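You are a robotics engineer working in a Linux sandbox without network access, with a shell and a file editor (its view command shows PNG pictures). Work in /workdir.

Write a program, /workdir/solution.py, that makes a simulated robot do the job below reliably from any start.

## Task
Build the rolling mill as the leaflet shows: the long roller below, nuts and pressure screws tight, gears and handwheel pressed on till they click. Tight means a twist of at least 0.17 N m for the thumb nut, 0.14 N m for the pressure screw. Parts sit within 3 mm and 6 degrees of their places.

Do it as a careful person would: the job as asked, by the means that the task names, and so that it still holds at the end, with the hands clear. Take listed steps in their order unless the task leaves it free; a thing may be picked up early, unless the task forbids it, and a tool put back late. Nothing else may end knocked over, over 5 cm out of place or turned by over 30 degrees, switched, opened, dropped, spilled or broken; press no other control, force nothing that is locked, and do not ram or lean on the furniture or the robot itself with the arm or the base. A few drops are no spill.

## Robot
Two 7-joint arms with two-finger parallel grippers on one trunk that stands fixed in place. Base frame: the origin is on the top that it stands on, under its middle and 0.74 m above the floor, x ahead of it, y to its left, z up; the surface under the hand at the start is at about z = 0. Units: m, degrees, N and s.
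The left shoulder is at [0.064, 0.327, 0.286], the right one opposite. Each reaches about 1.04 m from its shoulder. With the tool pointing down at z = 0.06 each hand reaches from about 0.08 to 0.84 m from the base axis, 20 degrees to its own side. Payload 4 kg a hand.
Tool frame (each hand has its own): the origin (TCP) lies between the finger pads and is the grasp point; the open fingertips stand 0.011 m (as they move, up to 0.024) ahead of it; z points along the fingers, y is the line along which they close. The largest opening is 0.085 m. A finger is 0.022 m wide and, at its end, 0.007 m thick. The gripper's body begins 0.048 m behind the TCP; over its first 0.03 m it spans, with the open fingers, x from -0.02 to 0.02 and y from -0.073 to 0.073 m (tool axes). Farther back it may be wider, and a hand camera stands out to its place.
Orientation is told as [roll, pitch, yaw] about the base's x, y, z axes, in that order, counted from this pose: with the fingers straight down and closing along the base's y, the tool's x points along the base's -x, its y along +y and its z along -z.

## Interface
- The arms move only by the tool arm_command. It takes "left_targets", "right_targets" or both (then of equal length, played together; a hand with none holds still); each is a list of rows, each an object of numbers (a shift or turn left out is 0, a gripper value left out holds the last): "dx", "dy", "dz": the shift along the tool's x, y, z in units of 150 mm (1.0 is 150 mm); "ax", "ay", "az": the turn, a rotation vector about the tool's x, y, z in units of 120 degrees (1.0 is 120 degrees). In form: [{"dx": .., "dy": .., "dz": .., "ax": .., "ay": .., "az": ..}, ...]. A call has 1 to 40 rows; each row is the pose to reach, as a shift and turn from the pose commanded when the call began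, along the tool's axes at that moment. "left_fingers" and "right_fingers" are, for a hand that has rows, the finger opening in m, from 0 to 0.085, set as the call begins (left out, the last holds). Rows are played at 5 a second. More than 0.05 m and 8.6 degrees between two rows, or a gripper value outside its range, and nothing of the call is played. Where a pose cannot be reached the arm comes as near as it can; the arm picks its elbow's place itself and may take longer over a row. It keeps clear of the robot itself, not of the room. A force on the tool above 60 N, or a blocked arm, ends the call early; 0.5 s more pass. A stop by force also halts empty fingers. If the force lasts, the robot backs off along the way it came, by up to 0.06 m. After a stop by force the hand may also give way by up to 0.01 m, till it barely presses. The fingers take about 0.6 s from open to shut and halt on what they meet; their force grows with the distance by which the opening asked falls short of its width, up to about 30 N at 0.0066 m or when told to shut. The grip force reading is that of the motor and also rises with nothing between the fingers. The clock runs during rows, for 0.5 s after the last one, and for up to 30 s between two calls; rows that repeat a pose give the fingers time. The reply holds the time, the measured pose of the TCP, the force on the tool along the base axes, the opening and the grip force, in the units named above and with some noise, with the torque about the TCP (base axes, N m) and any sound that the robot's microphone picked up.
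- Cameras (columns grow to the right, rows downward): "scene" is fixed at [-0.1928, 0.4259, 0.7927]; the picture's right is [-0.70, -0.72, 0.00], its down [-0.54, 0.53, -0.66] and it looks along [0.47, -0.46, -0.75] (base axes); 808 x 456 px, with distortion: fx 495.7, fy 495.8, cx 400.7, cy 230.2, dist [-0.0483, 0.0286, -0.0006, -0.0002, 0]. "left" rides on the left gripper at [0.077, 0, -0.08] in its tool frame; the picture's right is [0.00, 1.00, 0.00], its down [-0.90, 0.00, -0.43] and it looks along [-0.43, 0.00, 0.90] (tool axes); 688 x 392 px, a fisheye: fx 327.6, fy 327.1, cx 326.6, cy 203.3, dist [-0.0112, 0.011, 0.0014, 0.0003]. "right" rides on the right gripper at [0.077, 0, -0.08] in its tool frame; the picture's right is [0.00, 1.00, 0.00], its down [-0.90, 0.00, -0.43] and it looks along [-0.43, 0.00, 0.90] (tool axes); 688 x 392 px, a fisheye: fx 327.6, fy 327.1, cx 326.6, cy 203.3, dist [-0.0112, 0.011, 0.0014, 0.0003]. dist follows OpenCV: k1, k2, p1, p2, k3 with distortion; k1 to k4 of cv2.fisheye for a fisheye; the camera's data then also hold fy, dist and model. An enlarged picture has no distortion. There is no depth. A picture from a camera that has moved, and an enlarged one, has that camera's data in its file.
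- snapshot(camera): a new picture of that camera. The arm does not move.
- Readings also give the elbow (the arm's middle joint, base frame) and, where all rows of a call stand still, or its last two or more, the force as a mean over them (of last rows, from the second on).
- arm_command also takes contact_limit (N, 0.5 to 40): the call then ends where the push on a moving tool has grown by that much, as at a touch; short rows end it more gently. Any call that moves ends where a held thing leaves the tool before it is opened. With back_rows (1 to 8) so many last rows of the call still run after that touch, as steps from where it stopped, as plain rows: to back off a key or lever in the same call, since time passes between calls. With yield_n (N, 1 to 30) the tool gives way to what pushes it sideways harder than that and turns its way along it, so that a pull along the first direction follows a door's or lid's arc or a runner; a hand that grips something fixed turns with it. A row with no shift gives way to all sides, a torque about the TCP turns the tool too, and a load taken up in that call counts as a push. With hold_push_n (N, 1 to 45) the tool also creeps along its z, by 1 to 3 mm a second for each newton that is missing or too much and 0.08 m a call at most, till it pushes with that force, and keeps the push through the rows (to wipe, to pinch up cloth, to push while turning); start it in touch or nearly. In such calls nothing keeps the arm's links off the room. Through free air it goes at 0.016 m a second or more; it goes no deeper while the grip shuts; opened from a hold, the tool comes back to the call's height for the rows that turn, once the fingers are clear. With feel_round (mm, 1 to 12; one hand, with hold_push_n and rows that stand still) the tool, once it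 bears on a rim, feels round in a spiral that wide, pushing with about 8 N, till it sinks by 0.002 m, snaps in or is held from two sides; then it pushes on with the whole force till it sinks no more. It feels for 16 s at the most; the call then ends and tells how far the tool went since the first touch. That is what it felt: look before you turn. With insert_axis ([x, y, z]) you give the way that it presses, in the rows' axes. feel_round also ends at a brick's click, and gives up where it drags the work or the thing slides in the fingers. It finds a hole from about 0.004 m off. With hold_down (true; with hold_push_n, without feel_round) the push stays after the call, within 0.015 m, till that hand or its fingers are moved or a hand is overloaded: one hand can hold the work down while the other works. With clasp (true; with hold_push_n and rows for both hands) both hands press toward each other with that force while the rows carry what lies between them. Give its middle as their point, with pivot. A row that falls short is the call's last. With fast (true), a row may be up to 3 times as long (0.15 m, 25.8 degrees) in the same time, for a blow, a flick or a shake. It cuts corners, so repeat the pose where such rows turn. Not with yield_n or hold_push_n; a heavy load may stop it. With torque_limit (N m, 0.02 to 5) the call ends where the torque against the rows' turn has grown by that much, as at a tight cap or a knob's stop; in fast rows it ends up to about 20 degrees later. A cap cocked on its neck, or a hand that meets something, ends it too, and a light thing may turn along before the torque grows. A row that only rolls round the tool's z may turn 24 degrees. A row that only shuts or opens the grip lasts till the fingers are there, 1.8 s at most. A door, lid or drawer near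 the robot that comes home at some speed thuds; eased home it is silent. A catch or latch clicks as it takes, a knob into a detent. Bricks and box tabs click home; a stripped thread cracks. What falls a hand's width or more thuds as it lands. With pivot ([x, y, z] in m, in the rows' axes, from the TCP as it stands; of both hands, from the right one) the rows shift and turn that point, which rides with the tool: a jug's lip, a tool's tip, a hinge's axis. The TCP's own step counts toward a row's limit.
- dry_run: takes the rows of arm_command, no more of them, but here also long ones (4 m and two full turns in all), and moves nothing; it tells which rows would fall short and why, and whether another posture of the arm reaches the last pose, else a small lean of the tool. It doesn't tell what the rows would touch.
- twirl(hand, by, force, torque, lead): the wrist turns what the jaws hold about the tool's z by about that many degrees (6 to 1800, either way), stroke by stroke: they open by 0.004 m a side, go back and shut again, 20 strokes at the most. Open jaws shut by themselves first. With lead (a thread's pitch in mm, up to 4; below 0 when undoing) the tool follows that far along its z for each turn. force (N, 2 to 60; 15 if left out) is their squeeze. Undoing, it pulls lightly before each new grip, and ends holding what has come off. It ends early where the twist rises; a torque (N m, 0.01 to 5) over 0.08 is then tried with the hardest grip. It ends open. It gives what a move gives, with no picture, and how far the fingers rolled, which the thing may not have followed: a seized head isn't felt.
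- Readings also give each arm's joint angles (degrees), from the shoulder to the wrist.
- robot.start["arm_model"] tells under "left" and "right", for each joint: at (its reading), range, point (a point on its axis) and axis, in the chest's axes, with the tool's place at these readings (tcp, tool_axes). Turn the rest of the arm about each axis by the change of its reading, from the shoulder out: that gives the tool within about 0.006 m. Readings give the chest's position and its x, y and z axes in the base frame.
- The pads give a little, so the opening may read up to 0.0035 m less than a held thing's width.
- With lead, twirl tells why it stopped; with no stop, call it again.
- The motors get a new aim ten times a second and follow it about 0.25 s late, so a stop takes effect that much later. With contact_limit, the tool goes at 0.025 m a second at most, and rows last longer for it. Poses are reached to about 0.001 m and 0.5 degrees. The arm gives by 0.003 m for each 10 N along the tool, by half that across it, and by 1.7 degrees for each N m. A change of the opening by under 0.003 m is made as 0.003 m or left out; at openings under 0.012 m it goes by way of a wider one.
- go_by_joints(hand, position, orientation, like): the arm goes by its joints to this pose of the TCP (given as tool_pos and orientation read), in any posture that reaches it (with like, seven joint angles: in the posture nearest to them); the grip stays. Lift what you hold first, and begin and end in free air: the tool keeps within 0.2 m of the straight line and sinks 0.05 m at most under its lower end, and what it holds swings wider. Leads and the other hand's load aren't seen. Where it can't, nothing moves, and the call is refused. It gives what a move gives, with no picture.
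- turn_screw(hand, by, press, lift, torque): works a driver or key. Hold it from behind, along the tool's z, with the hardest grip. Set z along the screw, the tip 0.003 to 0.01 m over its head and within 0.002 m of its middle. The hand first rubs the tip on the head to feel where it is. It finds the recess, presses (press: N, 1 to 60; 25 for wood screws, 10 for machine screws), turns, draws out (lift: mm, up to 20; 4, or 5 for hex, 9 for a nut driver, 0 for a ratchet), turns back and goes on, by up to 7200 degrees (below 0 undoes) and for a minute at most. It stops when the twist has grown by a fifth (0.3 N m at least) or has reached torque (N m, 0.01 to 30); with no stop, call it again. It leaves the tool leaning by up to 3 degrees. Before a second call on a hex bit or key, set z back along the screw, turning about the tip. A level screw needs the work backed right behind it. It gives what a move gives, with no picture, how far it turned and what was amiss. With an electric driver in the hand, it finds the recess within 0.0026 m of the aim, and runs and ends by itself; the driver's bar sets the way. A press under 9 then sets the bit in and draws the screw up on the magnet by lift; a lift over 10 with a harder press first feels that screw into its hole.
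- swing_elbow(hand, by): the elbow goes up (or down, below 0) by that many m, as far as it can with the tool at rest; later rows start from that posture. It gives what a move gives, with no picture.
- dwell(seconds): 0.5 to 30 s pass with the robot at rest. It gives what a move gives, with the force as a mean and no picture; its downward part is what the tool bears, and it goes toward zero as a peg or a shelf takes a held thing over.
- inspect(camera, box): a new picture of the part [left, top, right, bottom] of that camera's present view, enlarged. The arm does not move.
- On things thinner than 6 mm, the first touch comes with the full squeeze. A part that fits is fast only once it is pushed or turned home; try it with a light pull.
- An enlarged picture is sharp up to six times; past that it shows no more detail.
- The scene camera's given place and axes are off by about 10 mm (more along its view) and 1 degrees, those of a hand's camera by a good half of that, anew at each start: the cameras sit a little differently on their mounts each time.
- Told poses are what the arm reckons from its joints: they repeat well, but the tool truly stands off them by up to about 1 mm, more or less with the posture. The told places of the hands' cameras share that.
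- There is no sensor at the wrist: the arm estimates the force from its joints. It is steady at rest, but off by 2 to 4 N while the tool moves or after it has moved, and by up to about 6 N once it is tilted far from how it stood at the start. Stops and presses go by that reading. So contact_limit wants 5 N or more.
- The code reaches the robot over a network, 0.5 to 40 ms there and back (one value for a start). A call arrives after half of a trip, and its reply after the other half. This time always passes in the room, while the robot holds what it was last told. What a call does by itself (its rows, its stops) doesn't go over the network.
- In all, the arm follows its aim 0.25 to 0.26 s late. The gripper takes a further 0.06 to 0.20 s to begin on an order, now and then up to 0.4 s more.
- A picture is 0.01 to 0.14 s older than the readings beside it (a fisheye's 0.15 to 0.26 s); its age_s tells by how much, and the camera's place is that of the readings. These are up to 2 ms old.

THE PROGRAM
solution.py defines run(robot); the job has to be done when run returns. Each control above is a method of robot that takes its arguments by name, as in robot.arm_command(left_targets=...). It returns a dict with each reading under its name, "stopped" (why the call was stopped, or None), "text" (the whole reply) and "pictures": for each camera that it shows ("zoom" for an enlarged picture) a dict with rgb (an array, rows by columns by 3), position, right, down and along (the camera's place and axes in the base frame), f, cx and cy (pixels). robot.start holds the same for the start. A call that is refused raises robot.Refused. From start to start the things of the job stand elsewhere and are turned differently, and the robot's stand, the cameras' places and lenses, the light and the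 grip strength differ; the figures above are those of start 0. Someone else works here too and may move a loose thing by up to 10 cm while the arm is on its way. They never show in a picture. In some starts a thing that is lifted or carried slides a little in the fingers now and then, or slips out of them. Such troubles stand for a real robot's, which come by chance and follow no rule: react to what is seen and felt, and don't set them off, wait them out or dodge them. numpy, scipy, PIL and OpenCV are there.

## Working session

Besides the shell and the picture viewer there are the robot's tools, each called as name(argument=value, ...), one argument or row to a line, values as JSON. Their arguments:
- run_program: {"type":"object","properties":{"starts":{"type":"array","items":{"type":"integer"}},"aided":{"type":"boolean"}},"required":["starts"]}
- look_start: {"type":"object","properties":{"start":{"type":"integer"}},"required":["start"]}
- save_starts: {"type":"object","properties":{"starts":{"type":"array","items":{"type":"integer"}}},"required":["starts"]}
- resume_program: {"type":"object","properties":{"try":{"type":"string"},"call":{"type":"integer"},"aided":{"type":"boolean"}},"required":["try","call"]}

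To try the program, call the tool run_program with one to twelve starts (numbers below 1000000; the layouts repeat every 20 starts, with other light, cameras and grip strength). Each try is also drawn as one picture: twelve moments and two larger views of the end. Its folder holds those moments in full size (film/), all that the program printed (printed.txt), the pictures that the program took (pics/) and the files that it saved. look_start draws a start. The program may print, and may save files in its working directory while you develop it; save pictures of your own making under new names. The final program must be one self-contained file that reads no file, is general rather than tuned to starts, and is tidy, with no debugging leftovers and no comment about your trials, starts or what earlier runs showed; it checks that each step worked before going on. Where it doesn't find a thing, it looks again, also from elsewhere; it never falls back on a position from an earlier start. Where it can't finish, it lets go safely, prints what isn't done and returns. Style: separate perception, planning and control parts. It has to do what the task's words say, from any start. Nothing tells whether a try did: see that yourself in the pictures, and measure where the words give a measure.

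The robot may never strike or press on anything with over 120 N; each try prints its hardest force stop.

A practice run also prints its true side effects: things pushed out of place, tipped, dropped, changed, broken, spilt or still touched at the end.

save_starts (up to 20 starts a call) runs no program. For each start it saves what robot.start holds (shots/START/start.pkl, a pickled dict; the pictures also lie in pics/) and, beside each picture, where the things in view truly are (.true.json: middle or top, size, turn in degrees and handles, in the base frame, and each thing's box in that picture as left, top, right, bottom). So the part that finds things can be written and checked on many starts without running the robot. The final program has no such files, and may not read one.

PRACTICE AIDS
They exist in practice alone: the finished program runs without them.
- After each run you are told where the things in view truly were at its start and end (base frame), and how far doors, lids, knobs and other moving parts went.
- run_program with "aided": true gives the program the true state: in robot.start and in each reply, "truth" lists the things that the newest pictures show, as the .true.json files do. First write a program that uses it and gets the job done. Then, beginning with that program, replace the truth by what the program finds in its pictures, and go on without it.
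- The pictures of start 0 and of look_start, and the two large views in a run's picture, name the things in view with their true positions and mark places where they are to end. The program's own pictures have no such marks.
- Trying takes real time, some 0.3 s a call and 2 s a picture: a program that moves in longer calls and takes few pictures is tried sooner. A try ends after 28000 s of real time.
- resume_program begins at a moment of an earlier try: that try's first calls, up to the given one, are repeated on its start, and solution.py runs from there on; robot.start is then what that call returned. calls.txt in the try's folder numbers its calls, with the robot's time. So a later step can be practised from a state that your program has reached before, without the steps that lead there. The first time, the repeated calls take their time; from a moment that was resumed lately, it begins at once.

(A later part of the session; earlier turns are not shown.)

```bash
cd /workdir; sed -n 28,75p src/b_models.py; cat src/d_recognition.py
```

```text
    middle = (points.min(axis=0) + points.max(axis=0)) / 2
    spread = np.linalg.norm(np.ptp(points, axis=0)) / 2
    for body in bodies:
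        if np.linalg.norm(body.place - middle) < spread + body.shape.radius + reach:
            local = apply(inverse(body.pose), points)
            near = np.all((local > body.shape.low - reach) & (local < body.shape.high + reach), axis=1)
            if near.any():
                least[near] = np.minimum(least[near], body.shape.distance(local[near]))
    return least


def clearance(points, bodies, enough):
    return distances(points, bodies, enough).min()


# ======================================================================================
# Models: the shapes of the kit and of the gripper, and what the leaflet asks for
# ======================================================================================
# The bench's axes have their origin on the table under the middle of the mill's frame;
# x points towards the leaflet and the shafts point along -y.

BOTH = (-1, 1)
BOARD_TOP = 12.0
HOUSING_Y = 41.72
STUD_X = 23.05
SILL_TOP = 45.55
POST_TOP = 109.4
STUD_TOP = 131.8
SHORT_HALF, TALL_HALF = 6.93, 15.25
LOWER_AXIS = SILL_TOP + 2 * SHORT_HALF
UPPER_AXIS = LOWER_AXIS + 2 * TALL_HALF
BRIDGE_THICKNESS, BOSS_TOP = 10.14, 13.28
SCREW_MIDDLE = 133.2
JOURNAL_END, SHORT_END, LONG_END = 54.2, 66.8, 82.8
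GEAR_HALF, HUB_HALF = 5.5, 7.0
ALONG_SHAFT = turn(X, 90)
UPSIDE_DOWN = STRAIGHT_DOWN = turn(Y, 180)
WIDE_OPEN = 85.0
CAMERA_PLACE = np.array([77.0, 0, -81])
CLEAR_SIGHT = np.array([-0.225, 0, 0.974])
PARKED_ANGLES = np.array([0, 0, 0, 85, 0, 30, 0])


def centred(x, y, zs):
    return Box((-x, x), (-y, y), zs)


def frame_shape():


# ======================================================================================
# Perception: finding and following the loose parts
# ======================================================================================

TABLE_GRID = plane_grid(np.eye(4), 3.0, 200)
PATTERN_SAMPLES = 48
CHANCE_AGREEMENT = 0.4
LEAST_EVIDENCE = 18.0
LIKELY, CONFIRMED, RECOGNISED, SURE = 0.35, 0.42, 0.5, 0.66


def all_directions(count):
    heights, angles = spaced(-1, 1, 2 / count), np.arange(count) * np.pi * (3 - np.sqrt(5))
    return np.c_[np.sqrt(1 - heights ** 2)[:, None] * np.c_[np.cos(angles), np.sin(angles)], heights]


class Catalogue:
    """All the ways in which a part can lie, and the edges that it shows to each side."""

    def __init__(self, kind):
        self.kind, shape = kind, kind.shape
        self.middle = (shape.low + shape.high) / 2
        self.cell = max(1.2, np.linalg.norm(shape.corners - self.middle, axis=1).max() / 16)
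        self.sides, faces = all_directions(300), []
        for side in self.sides:
            samples = np.array(shape.edges_seen_from(self.middle + 300 * side))
            faces.append(samples[:, np.linspace(0, samples.shape[1] - 1, PATTERN_SAMPLES).astype(int)])
        self.points, self.directions = np.swapaxes(faces, 0, 1)
        self.rotations = np.array([(turn(Z, yaw) @ turn_onto(up, Z))[:3, :3]
                                   for up in self.ups() for yaw in range(0, 360, 10)])
        self.heights = np.max(self.rotations[:, 2] @ (self.middle - shape.corners).T, axis=1)

    def ups(self):
        """Directions, in the part's axes, that differ in what is on top."""
        if self.kind.is_round:
            ups = np.array([slanted(0, 180 - slope) for slope in range(0, 91 if self.kind.flips else 181, 12)])
        else:
            ups = all_directions(240)
            ups = ups[np.argmax(ups @ self.kind.symmetries[:, :3, :3] @ np.array([0.01, 1, 1]), axis=0) == 0]
        return np.vstack([self.kind.rests, ups])

    def guesses(self, spot, views, count):
        """The likeliest such parts near the spot, each with its score."""
        places = np.c_[np.tile(spot[:2], (len(self.heights), 1)), ground_under(spot) + self.heights]
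        lifts, layers = np.arange(-12, 19, 2.5 * self.cell), []
        for view in views:
            edge_map = EdgeMap(view, shift(*spot), self.cell, 46)
            sides = np.argmax((view.eye - spot) @ self.rotations @ self.sides.T, axis=1)
            points, directions = (samples[sides] @ self.rotations.transpose(0, 2, 1)
                                  for samples in (self.points - self.middle, self.directions))
            scores = edge_map.scores(points + places[:, None], directions, 17)
            parallax = np.round(lifts[:, None] * (view.eye - spot)[1::-1] / (view.eye - spot)[2] / self.cell)
            layers.append([scores[:, r:r + 27, c:c + 27] for r, c in np.clip(4 - parallax, 0, 8).astype(int)])
        scores, shifts = map(np.concatenate, zip(*(edge_map.best(sum(layer)) for layer in zip(*layers))))
        found = []
        for k in np.argsort(-scores)[:150]:
            lift, attitude = divmod(k, len(places))
            place = places[attitude] + shifts[k] + lifts[lift] * Z
            pose = pose_of(self.rotations[attitude], place) @ shift(*-self.middle)
            gaps = [gap_between(self.kind.nearest_alike(pose, other.pose), other.pose) for _, other in found]
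            if all(distance > 5 * self.cell or angle > 25 for distance, angle in gaps):
                found.append((scores[k] / len(views), self.kind.at(pose)))
            if len(found) == count:
                break
        return found


catalogue = lru_cache(maxsize=None)(Catalogue)


def views_of(body, views, others, count=4):
    """The views that show most of the body, and largest."""
    skin = apply(body.pose, body.shape.skin(8))
    near = [view for view in views if view.shows(skin).mean() > 0.6]
    shares = [view.shows(skin[skin[:, 2] >= np.median(skin[:, 2])], others).mean() for view in near]
    order = sorted(zip(near, shares), key=lambda pair: pair[0].pixel_size(body.place) / (pair[1] + 0.01))
    return [view for view, share in order if share > 0.5][:count]


def refined(body, views, others, reach=3.0):
    """The body fitted to the views; one view alone can hardly tell its distance."""
    sights = np.array([unit(body.place - view.eye) for view in views])
    depth = 6 if np.min(sights @ sights.T) < 0.98 else 1
    return fit_body(body, views, others, (6, 6, depth, 12, 12, 12), reach * np.array([1, 0.8, 0.6, 0.45, 0.35, 0.3]),
                    views[0].facing(body.place)[:3, :3])


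def evidence(body, views, others):
    """How much speaks for the body: its length of edge that the views show beyond chance, less
    what it floats above or sinks into the others. Also gives the share of edges shown."""
    edges = outlines(views, body, others)
    share = agreement(body, views, others)
    length = body.shape.step * sum(len(edge.points) for edge in edges) / max(len(edges), 1)
    gap = clearance(apply(body.pose, body.shape.skin(2.5)), others + [TABLE], 10)
    return (share - CHANCE_AGREEMENT - 0.04 * max(abs(gap) - 1.5, 0)) * length, share


def has_its_colour(body, views):
    """Whether the body shows as much more red than blue as its kind should."""
    skin = apply(body.pose, body.shape.skin(3))
    colours = np.concatenate([view.shades(skin[None], 1.0)[0] for view in views])
    warmth = np.median(colours[:, 0] - colours[:, 2])
    return warmth > 0.22 if body.kind.is_warm else warmth < 0.4


def levelled(body):
    """The body set exactly into a resting attitude, if it is nearly in one."""
    pose = body.kind.spun_upright(body.pose)
    rests = np.concatenate([body.kind.symmetries[:, :3, :3] @ rest for rest in body.kind.rests])
    up = pose[:3, :3] @ rests[np.argmax(rests @ pose[2, :3])]
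    if angle_between(up, Z) < min(8, 250 / body.shape.radius):
        middle = apply(pose, catalogue(body.kind).middle)
        pose = shift(*middle) @ turn_onto(up, Z) @ shift(*-middle) @ pose
    return body.at(pose)


def settled(body):
    """The body set right onto the board or the table, if it is nearly there."""
    body = levelled(body)
    skin = apply(body.pose, body.shape.skin(2.5))
    gap = np.min(skin[:, 2] - ground_under(skin))
    return body.at(moved(body.pose, -gap * Z)) if abs(gap) < 2.5 else body


def polished(body, views, others):
    """The best fit among the body and what it is easily taken for: itself turned over or shifted."""
    middle = shift(*catalogue(body.kind).middle)
    changes = ([np.eye(4)] + [middle @ turn(axis, 180) @ inverse(middle) for axis in (X, Y)]
               + [shift(*side * 2.5 * axis) for axis in (X, Y, Z) for side in BOTH])
    fits = [refined(body.at(body.pose @ change), views, others, 2.0) for change in changes]
    return max(fits, key=lambda fit: evidence(fit, views, others)[0])


def candidates_at(spot, views, kinds, others):
    """Parts of these kinds that may lie at the spot, each with its evidence and share of edges."""
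    views = views_of(Body(Shape([Rod((0, 10), 20)]), shift(*spot)), views, others)
    guesses = [guess for kind in kinds if views for guess in catalogue(kind).guesses(spot, views[:3], 3)]
    fits = [refined(body, views, others, 1.8 * catalogue(body.kind).cell)
            for score, body in guesses if score > LIKELY and has_its_colour(body, views)]
    judged = sorted(((*evidence(body, views, others), body) for body in fits), key=lambda candidate: -candidate[0])
    if judged and judged[0][1] > CONFIRMED:
        best = polished(judged[0][2], views, others)
        judged[0] = (*evidence(best, views, others), best)
    return [(worth, share, body) for worth, share, body in judged
            if share > RECOGNISED and worth > LEAST_EVIDENCE
            and clearance(apply(body.pose, body.shape.core), others, 0) > -1.5]


def silhouettes(view, bodies):
    """A mask of the picture's parts that the bodies may cover."""
    mask = np.zeros(view.rgb.shape[:2], np.uint8)
    for body in bodies:
        for solid in body.shape.solids:
            pixels = np.clip(view.project(apply(body.pose, solid.corners())), -2e4, 2e4)
            cv2.fillConvexPoly(mask, cv2.convexHull(pixels.astype(np.int32)), 1)
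    return mask


def ground_under(points):
    on_board = BOARD.distance(points * (1, 1, 0) + BOARD_TOP / 2 * Z) < 0
    return np.where(on_board, BOARD_TOP, 0.0)


def unexplained_edges(view, bodies):
    """How busy the view is with edges that none of the bodies accounts for, on a coarse grid
    over the table, and how much of each cell it shows."""
    middle = view.middle_at(20)
    half = int(min(0.75 * view.rgb.shape[0] * view.pixel_size(middle), 260))
    grid = plane_grid(shift(*middle), 1.0, half)
    shades = view.shades(grid, 0.6)
    slope = np.linalg.norm(np.dstack([cv2.Sobel(shades, -1, 1, 0), cv2.Sobel(shades, -1, 0, 1)]), axis=2) / 4
    gripper = [Body(part, view.tool) for part in gripper_parts(round(view.opening))[:2]]
    covered = silhouettes(view, [body for body in bodies if body is not BOARD] + gripper)
    for pixel in view.project(BOARD.shape.edges_seen_from(view.eye)[0]):
        cv2.circle(covered, np.clip(pixel, -1e4, 1e4).astype(int).tolist(), int(3.5 / view.pixel_size(middle)), 1, -1)
    covered = cv2.remap(covered, view.project(grid).astype(np.float32), None, cv2.INTER_NEAREST, borderValue=1)
    shown = np.float32(cv2.dilate(covered, np.ones((7, 7))) == 0)
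    cells = np.float32(TABLE_GRID[..., :2] - middle[:2] + half)
    return [cv2.remap(cv2.GaussianBlur(layer, (0, 0), 10), cells, None, cv2.INTER_LINEAR)
            for layer in (np.clip((slope - 0.08) / 0.2, 0, 1) * shown, shown)]


def unexplained_spots(views, bodies):
    """Places where something lies besides the bodies, the plainest first."""
    busy, shown = sum(np.array(unexplained_edges(view, bodies)) for view in views)
    busy = busy / (shown + 0.5) * (TABLE.distance(TABLE_GRID - 15 * Z) < -14)
    peaks = (busy >= cv2.dilate(busy, np.ones((7, 7)))) & (busy > 0.04)
    spots = TABLE_GRID[peaks][np.argsort(-busy[peaks])]
    return spots + (ground_under(spots) + 12)[:, None] * Z


def find_parts(views, missing, known, hidden_by):
    """The parts of the missing kinds, counted, that best explain what the known bodies don't.
    It goes in rounds, as a part may stand out only once its neighbour is accounted for."""
    def chosen(least_share=0.0):
        parts = []
        for _, share, body in sorted(candidates, key=lambda candidate: -candidate[0]):
            others = [part for part, _ in parts]
            is_wanted = sum(part.kind is body.kind for part in others) < missing[body.kind]
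            if is_wanted and clearance(apply(body.pose, body.shape.core), others, 0) >= 0:
                parts.append((body, share))
        return [body for body, share in parts if share > least_share]

    candidates, tried = [], []
    for _ in range(3):
        spots = unexplained_spots(views, known + hidden_by + chosen())
        for spot in [spot for spot in spots if all(np.linalg.norm(spot - old) > 7 for old in tried)][:11]:
            sure = chosen(SURE)
            kinds = list(missing - Counter(body.kind for body in sure))
            if not kinds:
                return sure
            if clearance(spot[None], sure, 5) >= 5:
                candidates += candidates_at(spot, views, kinds, known + sure)
                tried.append(spot)
    return chosen()


def followed(body, views, others):
    """The body as the views show it near where it was, or None if it has gone."""
    fit = polished(body, views, others)
    if agreement(fit, views, others) < CONFIRMED or gap_between(fit.pose, body.pose)[0] > 8:
        return None
    fit = fit_body(levelled(fit), views, others, (3, 3, 3, 0.01, 0.01, 3), (1.5, 1, 0.7, 0.5))
    return fit.at(body.kind.nearest_alike(fit.pose, body.pose))


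def seen_in_hand(load, view, others):
    """The load, a body in the tool's axes, as the view shows it; it may have slid downwards."""
    body = load.at(view.tool @ load.pose)
    across = view.tool[:3, 1]
    level = unit(np.cross(across, Z))
    axes = np.c_[level, across, np.cross(level, across)]
    starts = [body.at(moved(body.pose, -drop * axes[:, 2])) for drop in (0, 2.5, 5, 8)]
    fits = [fit_body(start, [view], others, (0.15, 1, 3, 0.5, 3, 0.5), (2.5, 2, 1.5, 1, 0.7, 0.5), axes)
            for start in starts]
    shares = [agreement(fit, [view], others) for fit in fits]
    best = np.argmax(shares - np.array([0, 0.03, 0.03, 0.05]))
    return load.at(inverse(view.tool) @ fits[best].pose), shares[best]


def mill_shift(view, others):
    """How the mill's frame, as this view shows it, stands off its reckoned place."""
    return fit_body(FRAME, [view], others, (1, 1, 0.1, 0.02, 0.02, 0.15), (1.5, 1, 0.7, 0.5)).pose


class Scene:
    """What is known to be on the bench."""

    def __init__(self):
        self.fixed, self.mounted, self.loose = [FRAME, BOARD] + kit_fixtures(), [], []

    def bodies(self, but=None):
        return [body for body in self.fixed + self.mounted + self.loose if body is not but]

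    @property
    def missing(self):
        return Counter(seat.kind for seat in SEATS) - Counter(body.kind for body in self.bodies())

    def add(self, parts):
        self.loose += [settled(part) for part in parts]

    def forget_parts_for(self, seat):
        self.loose = [part for part in self.loose if part.kind is not seat.kind or seat.guides(part)]

    def update(self, views, hidden_by):
        """Follows the loose parts that the views show, and looks in them for those that are missing."""
        for body in list(self.loose):
            showing = views_of(body, views, self.bodies(but=body))
            if len(showing) > 1:
                self.loose.remove(body)
                self.add(filter(None, [followed(body, showing, self.bodies())]))
        if self.missing:
            self.add(find_parts(views, self.missing, self.bodies(), hidden_by))
```

```bash
cd /workdir; cat src/e_planning.py src/f_grasping.py
```

```text
# ======================================================================================
# Planning: what the arms reach, and ways that touch nothing
# ======================================================================================

HUB = np.array([-20.0, 0, 0])
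ROUTE_MARGINS = AMPLE_ROOM, SCANT_ROOM = 14.0, 6.0
BERTH = 11.0


def hand_clearance(arm, tool, opening, bodies, enough):
    """How near the gripper comes to the bodies, or the arm to its surroundings. The robot counts
    as wider by the berth, since it won't come closer to itself."""
    trunk, *around = arm.surroundings()
    least = enough
    for skin, margin in zip(gripper_skins(round(opening)), (0, 1, 4)):
        points = apply(tool, skin)
        least = clearance(points, bodies + around, least + margin) - margin
        least = clearance(points, [trunk], least + BERTH) - BERTH
        if least < -1:
            return least
    return clearance(arm.links(arm.angles([tool])[0])[1], [trunk] + around, least + 55) - 55


def is_plumb(start, end):
    """Whether the tool only rises or sinks between the poses; it then goes straight."""
    return max(gap_between(moved(start, (end[2, 3] - start[2, 3]) * Z), end)) < 0.01


def route_options(arm, start, goal):
    """Lists of stops from the start to the goal: the lowest ones first, then those by the hub."""
    def raised(tool, height):
        return moved(tool, max(0, height - tool[2, 3]) * Z)

    def distinct(*stops):
        return [b for a, b in zip((start,) + stops, stops) if max(gap_between(a, b)) > 0.01]

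    yield distinct(goal)
    for height in (80, 110, 145, 180, 220, 260, 320, 400):
        if height > min(start[2, 3], goal[2, 3]):
            yield distinct(raised(start, height), raised(goal, height), goal)
    for rises, sinks, height in itertools.product((1, 0), (1, 0), (220, 300, 380)):
        up, over = raised(start, rises * height), raised(goal, sinks * height)
        halfway = arm.links(arm.angles([up, over]).mean(axis=0))[0][:3, :3]
        yield distinct(up, pose_of(halfway, HUB + height * Z), over, goal)


def find_route(arm, start, goal, opening, bodies, load=None):
    """Stops that take the tool to the goal as low as there is room, or None. The load is a
    body in the tool's axes."""
    def room(tool, enough):
        least = hand_clearance(arm, tool, opening, bodies, enough)
        if load is None or least < -1:
            return least
        return clearance(apply(tool @ load.pose, load.shape.skin(4)), bodies + arm.surroundings(), least)

    def has_room(tool):
        wanted = min(margin, *(there - 1.5 + margin / 90 * gap_between(tool, end)[0] for end, there in ends))
        return room(tool, max(wanted, 0) + 1) >= wanted

    def is_clear(a, b):
        tools = straight_between(a, b, 12) if is_plumb(a, b) else arm.between(a, b)
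        places = np.array([tool[:3, 3] for tool in tools]) - a[:3, 3]
        strays = np.linalg.norm(np.cross(places, unit(places[-1])), axis=1).max()
        sinks = min(0, places[-1, 2]) - places[:, 2].min()
        return strays < 170 and sinks < 40 and all(map(has_room, tools[3::4] + tools[1::4] + tools[::2]))

    ends = [(end, room(end, AMPLE_ROOM + 1.5)) for end in (start, goal)]
    for margin in ROUTE_MARGINS if ends[1][1] > -1 else ():
        for stops in route_options(arm, start, goal):
            if np.isfinite(arm.strain([goal] + stops)).all() and all(map(is_clear, [start] + stops, stops)):
                return stops
    return None


def viewpoint(target, distance, sight, heading):
    """The tool's pose from which the camera sees the target past the fingers, along the sight."""
    rotation = (turn_onto(-Z, sight) @ turn(Z, heading) @ STRAIGHT_DOWN @ turn_onto(CLEAR_SIGHT, Z))[:3, :3]
    return pose_of(rotation, target - rotation @ (CAMERA_PLACE + distance * CLEAR_SIGHT))


def best_viewpoint(arm, start, target, distance, sight, opening, bodies):
    """An easy pose near the start from which to see the target about along the sight, or None.
    There is room there to open the fingers wide."""
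    sights = [sight] + [apply(turn_onto(-Z, sight), slanted(heading, slant))
                        for slant in (12, 25) for heading in range(0, 360, 60)]
    tools = np.array([viewpoint(target, distance, some, heading)
                      for some in sights for heading in range(0, 360, 30)])
    strains = arm.strain(tools)
    costs = (np.where(strains < 2.5, strains, np.inf)
             + np.abs(arm.angles(tools) - arm.angles([start])).max(axis=1) / 90
             + np.array([angle_between(tool[:3, :3] @ CLEAR_SIGHT, sight) for tool in tools]) / 5)
    screens = [body for body in bodies + arm.surroundings() if body.distance(target) > 8]
    for tool in tools[np.argsort(costs)[:np.isfinite(costs).sum()]]:
        if not any(body.hides(target[None], apply(tool, CAMERA_PLACE))[0] for body in screens):
            if all(hand_clearance(arm, tool, width, bodies, AMPLE_ROOM) >= AMPLE_ROOM
                   for width in (opening, WIDE_OPEN)):
                return tool
    return None


# ======================================================================================
# Planning: how to take a part so that it can be put where it goes
# ======================================================================================

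FINGER_ROOM = 7.5
STEEPEST_LEAN = 62.0
CLEARANCES, ENOUGH_ROOM = (0.8, -0.3), 3.0
HOVER = 55.0
ASTRIDE_SHAFT = 14.0


@dataclass(frozen=True, eq=False)
class Grip:
    """The tool's pose in the axes of a part that is so wide between the pads."""
    pose: np.ndarray
    width: float
    cost: float = 0.0

    @property
    def is_axial(self):
        return angle_between(self.pose[:3, 2], -Z) < 4 and np.linalg.norm(self.pose[:2, 3]) < 1.5


def grips_by(pinch, shape):
    """The grips of that family; those cost less in which the pads cover more of the part."""
    tip, square, skin = fingertip(pinch.width), np.roll(pinch.across, 1), shape.skin(1.5)
    faces = skin[np.abs(np.abs((skin - pinch.middle) @ pinch.across) - pinch.width / 2) < 0.8]
    options = []
    for angle, side, bite, sidestep in itertools.product(range(0, 360, 15), BOTH, pinch.bites, pinch.sidesteps):
        along, across = apply(turn(pinch.across, angle), square), side * pinch.across
        pose = pose_of(np.c_[np.cross(across, along), across, along], pinch.middle) @ shift(sidestep, 0, bite - tip)
        fingers, knuckles, _ = (part.distance(apply(inverse(pose), skin)).min()
                                for part in gripper_parts(round(pinch.width)))
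        if fingers > -0.6 and knuckles > 2:
            x, _, z = apply(inverse(pose), faces).T
            options.append((pose, np.sum((np.abs(x) < 11.1) & (z < tip)), pinch.cost + abs(sidestep) / 10))
    most = max(covered for _, covered, _ in options)
    return [Grip(pose, pinch.width, cost + 4 * (1 - covered / most))
            for pose, covered, cost in options if covered > 0.3 * most]


@lru_cache(maxsize=None)
def grips_of(kind):
    return [grip for pinch in kind.pinches for grip in grips_by(pinch, kind.shape)]


@dataclass(frozen=True, eq=False)
class Stance:
    """A grip on a part that is in its seat, or so far out of it as the drop says."""
    seat: Seat
    pose: np.ndarray
    drop: float
    grip: Grip
    cost: float

    @property
    def tool(self):
        return self.seat.out(self.pose, self.drop) @ self.grip.pose


def drawn_off(tool, step):
    """The tool, shifted as nearly by the step as it can be without its open fingers brushing
    what is between them."""
    return moved(tool, np.linalg.norm(step) * unit(step - (step @ tool[:3, 1]) * tool[:3, 1]))


def room_at(arm, seat, tool, drop, width, bodies, margin):
    """The least room that the hand has on its way in and out, empty and loaded; it isn't sought
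    below the margin."""
    least = ENOUGH_ROOM
    for distance in np.arange(0, seat.clear - drop + 7, 7):
        empty, loaded = drawn_off(tool, distance * np.array(seat.way)), seat.out(tool, distance)
        alike = distance > 20 and gap_between(empty, loaded)[0] < 1
        for pose, opening in [(empty, width + FINGER_ROOM), (loaded, width)][:2 - alike]:
            least = hand_clearance(arm, pose, opening, bodies, least)
            if least < margin:
                return least
    return least if np.isfinite(arm.strain([empty, seat.out(loaded, 15)])).all() else -np.inf


def rough_room(tools, width, bodies):
    """For each of many poses, the room that the outer corners of the open gripper have."""
    fingers, knuckles, _ = gripper_parts(round(width + FINGER_ROOM))
    corners = np.concatenate([fingers.corners[fingers.corners[:, 2] > 0], knuckles.corners[-20:]])
    points = corners @ tools[:, :3, :3].transpose(0, 2, 1) + tools[:, None, :3, 3]
    return distances(points.reshape(-1, 3), bodies + [TABLE], ENOUGH_ROOM).reshape(len(tools), -1).min(axis=1)


class Stances:
    """The ways in which the arms can hold a part in some seats, clear of the bodies by the margin.
    A hold is an arm with a grip. What each hold costs at the least in each seat is first guessed,
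    and checked closely only when that is asked for."""

    def __init__(self, arms, seats, bodies, margin, shunned):
        self.seats, self.bodies, self.margin, self.shunned = seats, bodies, margin, shunned
        self.holds, self.checked = list(itertools.product(arms, grips_of(seats[0].kind))), {}
        self.efforts, self.guesses = np.stack([self.guess(arms, seat) for seat in seats], axis=2)
        self.least = self.guesses.min(axis=2)

    def guess(self, arms, seat):
        """What each hold costs in each of the seat's options, without and with the want of room."""
        grips = grips_of(seat.kind)
        poses = np.array([seat.out(pose, drop) for pose, drop in seat.options])
        tools = poses[None] @ np.array([grip.pose for grip in grips])[:, None]
        lean, tip_over = np.degrees(np.arccos(np.clip(-tools[..., 2, 2], -1, 1))), np.abs(tools[..., 2, 1])
        axial, widths = np.array([(grip.is_axial, grip.width) for grip in grips]).T[..., None]
        usable = (lean < STEEPEST_LEAN) & (tip_over < 0.7) & ((axial > 0) | (seat.torque == 0))
        room, efforts = np.full(lean.shape, -np.inf), np.full((len(arms), *lean.shape), np.inf)
        for some, width in ((usable & (widths == width), width) for width in np.unique(widths)):
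            if some.any():
                room[some] = rough_room(tools[some], width, self.bodies)
        if np.any(room >= self.margin):
            efforts[:, room >= self.margin] = [arm.strain(tools[room >= self.margin]) for arm in arms]
        efforts += (lean / 30) ** 2 + 3 * tip_over + np.array([drop for _, drop in seat.options]) / 4
        for tool in self.shunned:
            efforts += 3 * (np.sum((tools - tool)[..., :3, :] ** 2 / (0.1, 0.1, 0.1, 400), axis=(2, 3)) < 1)
        return np.array([np.concatenate(efforts), np.concatenate(efforts + ENOUGH_ROOM - room)], np.float32)

    def check(self, cell):
        """Finds the cheapest stance for a hold and a seat; tells whether the guess was near it."""
        if cell in self.checked:
            return True
        (arm, grip), seat = self.holds[cell[0]], self.seats[cell[1]]
        guessed, self.least[cell] = self.least[cell], np.inf
        for k in np.argsort(self.guesses[cell]):
            if self.guesses[cell][k] >= self.least[cell] - 0.1:
                break
            pose, drop = seat.options[k]
            room = room_at(arm, seat, seat.out(pose, drop) @ grip.pose, drop, grip.width, self.bodies, self.margin)
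            cost = self.efforts[cell][k] + ENOUGH_ROOM - room
            if room >= self.margin and cost < self.least[cell]:
                self.checked[cell], self.least[cell] = Stance(seat, pose, drop, grip, cost), cost
        return self.least[cell] < guessed + 0.3


@dataclass(frozen=True, eq=False)
class Transfer:
    arm: Arm
    part: Body
    taking: Stance
    putting: Stance

    @property
    def cost(self):
        return self.taking.grip.cost + self.taking.cost + self.putting.cost

    @property
    def is_in_place(self):
        """Whether the part is in its guide already and only has to be fastened."""
        return self.taking.seat is self.putting.seat

    def has_route(self, bodies):
        grip = self.taking.grip
        start, goal = (end.seat.out(end.pose, end.seat.clear) @ grip.pose for end in (self.taking, self.putting))
        return find_route(self.arm, start, goal, grip.width, bodies, self.part.at(inverse(grip.pose))) is not None


def free_spots(radius, bodies, surroundings, count=4):
    """Level places with much room around and above them, well apart from each other."""
    spots = np.array([(x, y, 0.0) for x in range(-260, 81, 20) for y in range(-300, 301, 20)])
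    spots[:, 2] = ground_under(spots)
    ring = np.array([apply(turn(Z, angle), (radius + 8) * X) for angle in range(0, 360, 45)])
    spots = spots[np.all(ground_under(spots[:, None] + ring) == spots[:, 2:], axis=1)]
    room = np.minimum(distances(spots + 10 * Z, [body for body in bodies if body is not BOARD], 200) - radius,
                      distances(spots + 150 * Z, surroundings, 200) - 90)
    costs = np.where(room > 12, np.linalg.norm(spots - HUB, axis=1) / 20 - np.minimum(room, 55), np.inf)
    chosen = []
    for k in np.argsort(costs)[:np.isfinite(costs).sum()]:
        if len(chosen) < count and all(np.linalg.norm(spots[k] - spot) > 90 for spot in chosen):
            chosen.append(spots[k])
    return chosen


def resting_seats(part, bodies, surroundings):
    """Seats in which the part could be put down for a while."""
    kind, poses = part.kind, []
    for spot, rest in itertools.product(free_spots(kind.shape.radius, bodies, surroundings), kind.rests):
        yaws = [0] if kind.is_round and abs(rest[2]) == 1 else range(0, 360, 45)
        place = spot - np.min(kind.shape.corners @ rest) * Z
        poses += [shift(*place) @ turn(Z, yaw) @ turn_onto(rest, Z) for yaw in yaws]
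    cups = [cup for cup in CUPS if kind is SCREW and clearance(apply(cup.pose, 25 * Z)[None], bodies + [part], 5) >= 5]
    return ([Seat("free place", kind, pose, 40, drops=(1, 4)) for pose in poses]
            + [Seat("cup", kind, moved(cup.pose, 29 * Z), 32, 16.8, (1, 5)) for cup in cups])


def seat_under(part):
    return Seat("old place", part.kind, part.kind.spun_upright(part.pose), HOVER, 10)


def turn_needed(part, seat):
    """How far the part must be tipped to fit the seat."""
    return min(angle_between((part.pose @ symmetry)[2, :3], seat.pose[2, :3]) for symmetry in part.kind.symmetries)


def cheapest_chain(tables):
    """The tables give the costs by hold and seat: of taking a part from its one seat, of putting
    it down, of taking it from there, and so on. Gives a (hold, seat) for each table, or nothing."""
    legs, still_to_pay = list(zip(tables[::2], tables[1::2])), [0]
    for taking, putting in reversed(legs[1:]):
        still_to_pay.insert(0, np.min(taking + np.min(putting + still_to_pay[0], axis=1, keepdims=True), axis=0))
    cells, origin = [], 0
    for (taking, putting), rest in zip(legs, still_to_pay):
        totals = taking[:, [origin]] + putting + rest
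        if np.isinf(totals.min()):
            return []
        hold, target = np.unravel_index(np.argmin(totals), totals.shape)
        cells += [(hold, origin), (hold, target)]
        origin = target
    return cells


class Planner:
    """Chooses the next transfer. The arms come with what it costs to call on each; the shunned
    poses of the tool have been tried before."""

    def __init__(self, scene, arms, shunned, margin):
        self.scene, self.arms, self.shunned, self.margin = scene, arms, shunned, margin

    def stances(self, part, seats):
        return Stances(self.arms, seats, self.scene.bodies(but=part), self.margin, self.shunned)

    def first_transfer(self, part, stages):
        """The first transfer of the cheapest chain that leads through the stages, or None."""
        first, second, dead_ends = *stages[:2], 0
        fees = np.array([[self.arms[arm] + grip.cost] for arm, grip in first.holds]) / 2
        while dead_ends < 3 and (cells := cheapest_chain([stage.least + fees for stage in stages])):
            if all(stage.check(cell) for stage, cell in zip(stages, cells)):
                arm, _ = first.holds[cells[0][0]]
                transfer = Transfer(arm, part, first.checked[cells[0]], second.checked[cells[1]])
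                if transfer.has_route(first.bodies):
                    return transfer
                first.least[cells[0]] = second.least[cells[1]] = np.inf
                dead_ends += 1
        return None

    def straight_into(self, seat, part):
        origin = seat if seat.catch and seat.guides(part) else seat_under(part)
        return self.first_transfer(part, [self.stances(part, [origin]), self.stances(part, [seat])])

    def put_down(self, part, seat):
        """A transfer that puts the part down elsewhere; if it fits the seat, then so that it can
        go on to there with the fewest further stops."""
        surroundings = [body for arm in self.arms for body in arm.surroundings()]
        rests = resting_seats(part, self.scene.bodies(but=part), surroundings)
        if not rests:
            return None
        start, down = self.stances(part, [seat_under(part)]), self.stances(part, rests)
        if seat is None or part.kind is not seat.kind:
            return self.first_transfer(part, [start, down])
        up, end = self.stances(part, [seat_under(part.at(rest.pose)) for rest in rests]), self.stances(part, [seat])
        chains = ([start, *stops * [down, up], end] for stops in (1, 2, 3))
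        return next(filter(None, (self.first_transfer(part, stages) for stages in chains)), None)

    def in_the_way(self, seat):
        """The loose parts that lie in the seat or on the way into it."""
        path = np.concatenate([apply(seat.out(seat.pose, distance), seat.kind.shape.skin(4))
                               for distance in np.arange(0, seat.clear, 4)])
        return [part for part in self.scene.loose if clearance(path, [part], 0) < 0]

    def transfers(self, seat):
        """What would help to fill the seat, the best first: to bring a part there, to put a part
        down better, or to take away what hems it in."""
        parts = self.in_the_way(seat)[:1] or sorted(
            (part for part in self.scene.loose if part.kind is seat.kind), key=lambda part: turn_needed(part, seat))
        direct = filter(None, (self.straight_into(seat, part) for part in parts if part.kind is seat.kind))
        yield min(direct, key=lambda transfer: transfer.cost + self.arms[transfer.arm], default=None)
        for part in parts:
            yield self.put_down(part, seat)
        for part in parts:
            gaps = {other: other.distance(part.place) for other in self.scene.loose if other is not part}
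            for other in sorted((other for other in gaps if gaps[other] < 80), key=gaps.get):
                yield self.put_down(other, None)


def pushing_pose(arm, seat, bodies):
    """The tool's pose in which the fingertips, astride the shaft, bear on the seated part."""
    face = seat.out(seat.pose, seat.kind.shape.high[2])[:3, 3]
    tools = [shift(*face) @ turn(X, lean) @ turn(Z, side * 90) @ STRAIGHT_DOWN
             @ shift(side * 11, 0, -fingertip(ASTRIDE_SHAFT)) for lean in (20, 30, 40) for side in BOTH]
    return min(tools, key=lambda tool: arm.strain([tool, seat.out(tool, seat.clear)]).sum()
               - hand_clearance(arm, tool, ASTRIDE_SHAFT, bodies, 5))


def next_transfer(scene, arms, shunned, seat):
    """The next transfer for the seat, with room to spare if it can be had; or None."""
    planners = (Planner(scene, arms, shunned, margin) for margin in CLEARANCES)
    return next((transfer for planner in planners for transfer in planner.transfers(seat) if transfer), None)
```

```bash
cd /workdir; cat src/g_control.py
```

```text
# ======================================================================================
# Control: one hand
# ======================================================================================

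TOUCH, TUG = 6.0, 13.0
GIVE_PER_NEWTON = 0.7


class Trouble(Exception):
    """A step did not go as planned."""


class Mishap(Trouble):
    """A part has slipped or has been moved; the plan is not to blame."""


class Refusal(Trouble):
    """The robot would not take a call."""


class Link:
    """The robot, its newest readings, and the number of clicks that it has heard."""

    def __init__(self, robot):
        self.robot, self.readings, self.clicks = robot, dict(robot.start), 0

    def call(self, control, **arguments):
        try:
            reply = getattr(self.robot, control)(**arguments)
        except self.robot.Refused as refusal:
            raise Refusal(f"{control} was refused: {refusal}") from refusal
        self.readings.update(reply)
        self.clicks += bool(re.search(r"heard:.*(click|snap)", reply["text"]))
        return reply

    def stopped_by(self, reason):
        return reason in (self.readings["stopped"] or "")


class Hand:
    """Moves one hand in the bench's axes and takes its pictures."""

    def __init__(self, link, side):
        self.link, self.side, self.arm = link, side, Arm(link.robot.start, side)
        self.lens = link.robot.start["pictures"][side]
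        self.camera = inverse(self.told_pose) @ camera_pose(self.lens)
        self.commanded, self.grip_width = self.told_pose, WIDE_OPEN

    def reading(self, name):
        return np.asarray(self.link.readings[f"{self.side}_{name}"], float)

    @property
    def told_pose(self):
        rotation = Rotation.from_euler("xyz", self.reading("orientation"), degrees=True).as_matrix()
        return pose_of(rotation @ STRAIGHT_DOWN[:3, :3], 1000 * self.reading("tool_pos"))

    @property
    def pose(self):
        return self.arm.told_axes(self.told_pose) @ self.told_pose

    @property
    def opening(self):
        return 1000 * float(self.reading("opening"))

    @property
    def is_holding(self):
        return abs(self.opening - self.grip_width + 1) < 3.5

    def as_told(self, pose):
        return inverse(self.arm.told_axes(inverse(self.arm.base) @ pose)) @ pose

    def move(self, control, goal, **arguments):
        """Makes a call that moves this hand, and tells whether it got to the goal. That is a told
        pose, or None if the robot feels its own way."""
        stopped = self.link.call(control, **arguments)["stopped"]
        leeway = 2 + GIVE_PER_NEWTON * np.linalg.norm(self.reading("ft_force"))
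        arrived = goal is not None and not stopped and max(gap_between(self.told_pose, goal)) < leeway
        self.commanded = goal if arrived else self.told_pose
        if self.link.stopped_by("left the tool"):
            raise Mishap("the part has slipped from the fingers")
        return arrived

    def command(self, poses, **options):
        """Plays told poses as the rows of one call."""
        steps = [inverse(self.commanded) @ pose for pose in poses]
        numbers = [np.r_[step[:3, 3] / 150, rotation_vector(step[:3, :3]) / 120].tolist() for step in steps]
        rows = [dict(zip(("dx", "dy", "dz", "ax", "ay", "az"), row)) for row in numbers]
        return self.move("arm_command", None if "hold_push_n" in options else poses[-1],
                         **{f"{self.side}_targets": rows}, **options)

    def follow(self, poses, **options):
        """Goes through the poses; false if it was stopped on the way or fell short."""
        batches = (poses[k:k + 24] for k in range(0, len(poses), 24))
        return all(self.command([self.as_told(pose) for pose in batch], **options) for batch in batches)

    def slide(self, goal, step=25, **options):
        """Goes straight to the goal, by rows no longer than step; false if it was stopped."""
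        start = self.arm.told_axes(self.commanded) @ self.commanded
        return self.follow(straight_between(start, goal, step), **options)

    def ease(self, goal, step, force=TOUCH):
        """Goes gently towards the goal; gives how far short of it the tool has met that force."""
        for _ in range(4):
            before = self.pose
            went_through = self.slide(goal, step, contact_limit=force)
            short = gap_between(self.pose, goal)[0]
            if (went_through and short < 2.5) or gap_between(before, self.pose)[0] < 2:
                break
            step = min(step, 1.5)
        return short

    def push_till_click(self, direction, most):
        """Pushes that way ever harder, with no more than that force, and then lets up."""
        start, clicks, at_rest = self.pose, self.link.clicks, self.reading("ft_force")
        for depth in np.arange(2, 6 + GIVE_PER_NEWTON * most, 2.0):
            self.slide(moved(start, depth * direction), 1)
            if self.link.clicks > clicks or np.linalg.norm(self.reading("ft_force") - at_rest) > most:
                break
        self.slide(moved(start, (self.pose - start)[:3, 3] @ direction * direction), 4)

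    def feel_for_hole(self, direction):
        axis = (direction @ self.pose[:3, :3]).tolist()
        self.command([self.commanded] * 5, hold_push_n=8, insert_axis=axis, feel_round=3)

    def twirl(self, torque, lead):
        """Screws what is between the fingers on for a while; tells whether it took the torque."""
        self.move("twirl", None, hand=self.side, by=720, force=25, torque=torque, lead=lead)
        if self.opening < self.grip_width / 2:
            raise Mishap("the fingers have shut on nothing")
        return self.link.stopped_by("rose to the torque")

    def set_opening(self, opening):
        self.command([self.commanded] * 4, **{f"{self.side}_fingers": min(opening, WIDE_OPEN) / 1000})

    def open_for(self, width):
        self.grip_width = width
        self.set_opening(width + FINGER_ROOM)

    def grip(self):
        """Shuts on what the fingers were opened for; tells whether it is there."""
        self.set_opening(self.grip_width - 9)
        return self.is_holding

    def release(self):
        if self.opening < self.grip_width + FINGER_ROOM - 2:
            self.open_for(self.grip_width)

    def go_by_joints(self, goal):
        """Goes to the goal with all joints turning evenly."""
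        told = self.as_told(goal)
        orientation = Rotation.from_matrix(told[:3, :3] @ STRAIGHT_DOWN[:3, :3]).as_euler("xyz", degrees=True)
        try:
            self.move("go_by_joints", told, hand=self.side, position=(told[:3, 3] / 1000).tolist(),
                      orientation=orientation.tolist(), like=(self.arm.angles([goal])[0] * self.arm.signs).tolist())
        except Refusal:
            legs = itertools.pairwise([self.pose] + self.arm.between(self.pose, goal))
            self.follow([pose for start, end in legs for pose in straight_between(start, end, 25)])

    def route_to(self, goal, bodies, load=None):
        return find_route(self.arm, self.pose, goal, self.opening, bodies, load)

    def take_route(self, route):
        if route is None:
            raise Trouble(f"the {self.side} arm has no free way")
        for last, stop in zip([self.pose] + route, route):
            go_to = self.slide if is_plumb(last, stop) else self.go_by_joints
            go_to(stop)
            if max(gap_between(self.pose, stop)) > 5:
                raise Trouble(f"the {self.side} arm was stopped on its way")

    def travel(self, goal, bodies, load=None):
        self.take_route(self.route_to(goal, bodies, load))

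    def pixel_of(self, point):
        """Where the point lies in the camera's plain fisheye picture."""
        x, y, z = apply(inverse(self.pose @ self.camera @ self.arm.mount), point)
        angle = np.arctan2(np.hypot(x, y), z)
        bent = angle * np.polyval([*self.lens["dist"][::-1], 1], angle ** 2)
        return np.array([self.lens["cx"], self.lens["cy"]]) + self.lens["f"] * bent * unit(np.array([x, y]))

    def look(self, point, radius):
        """A view of what lies within the radius of the point, once the hand has come to rest."""
        self.command([self.commanded])
        distance = np.linalg.norm(point - apply(self.pose, CAMERA_PLACE))
        size = np.array(self.lens["rgb"].shape[1::-1])
        half = np.clip(self.lens["f"] * np.arctan(radius / distance), 45, 260)
        middle = np.clip(self.pixel_of(point), 20, size - 20)
        box = np.r_[np.maximum(middle - half, 0), np.minimum(middle + half, size)]
        picture = self.link.call("inspect", camera=self.side, box=box.astype(int).tolist())["pictures"]["zoom"]
        return View(picture, self.arm, self.told_pose, self.opening)
```

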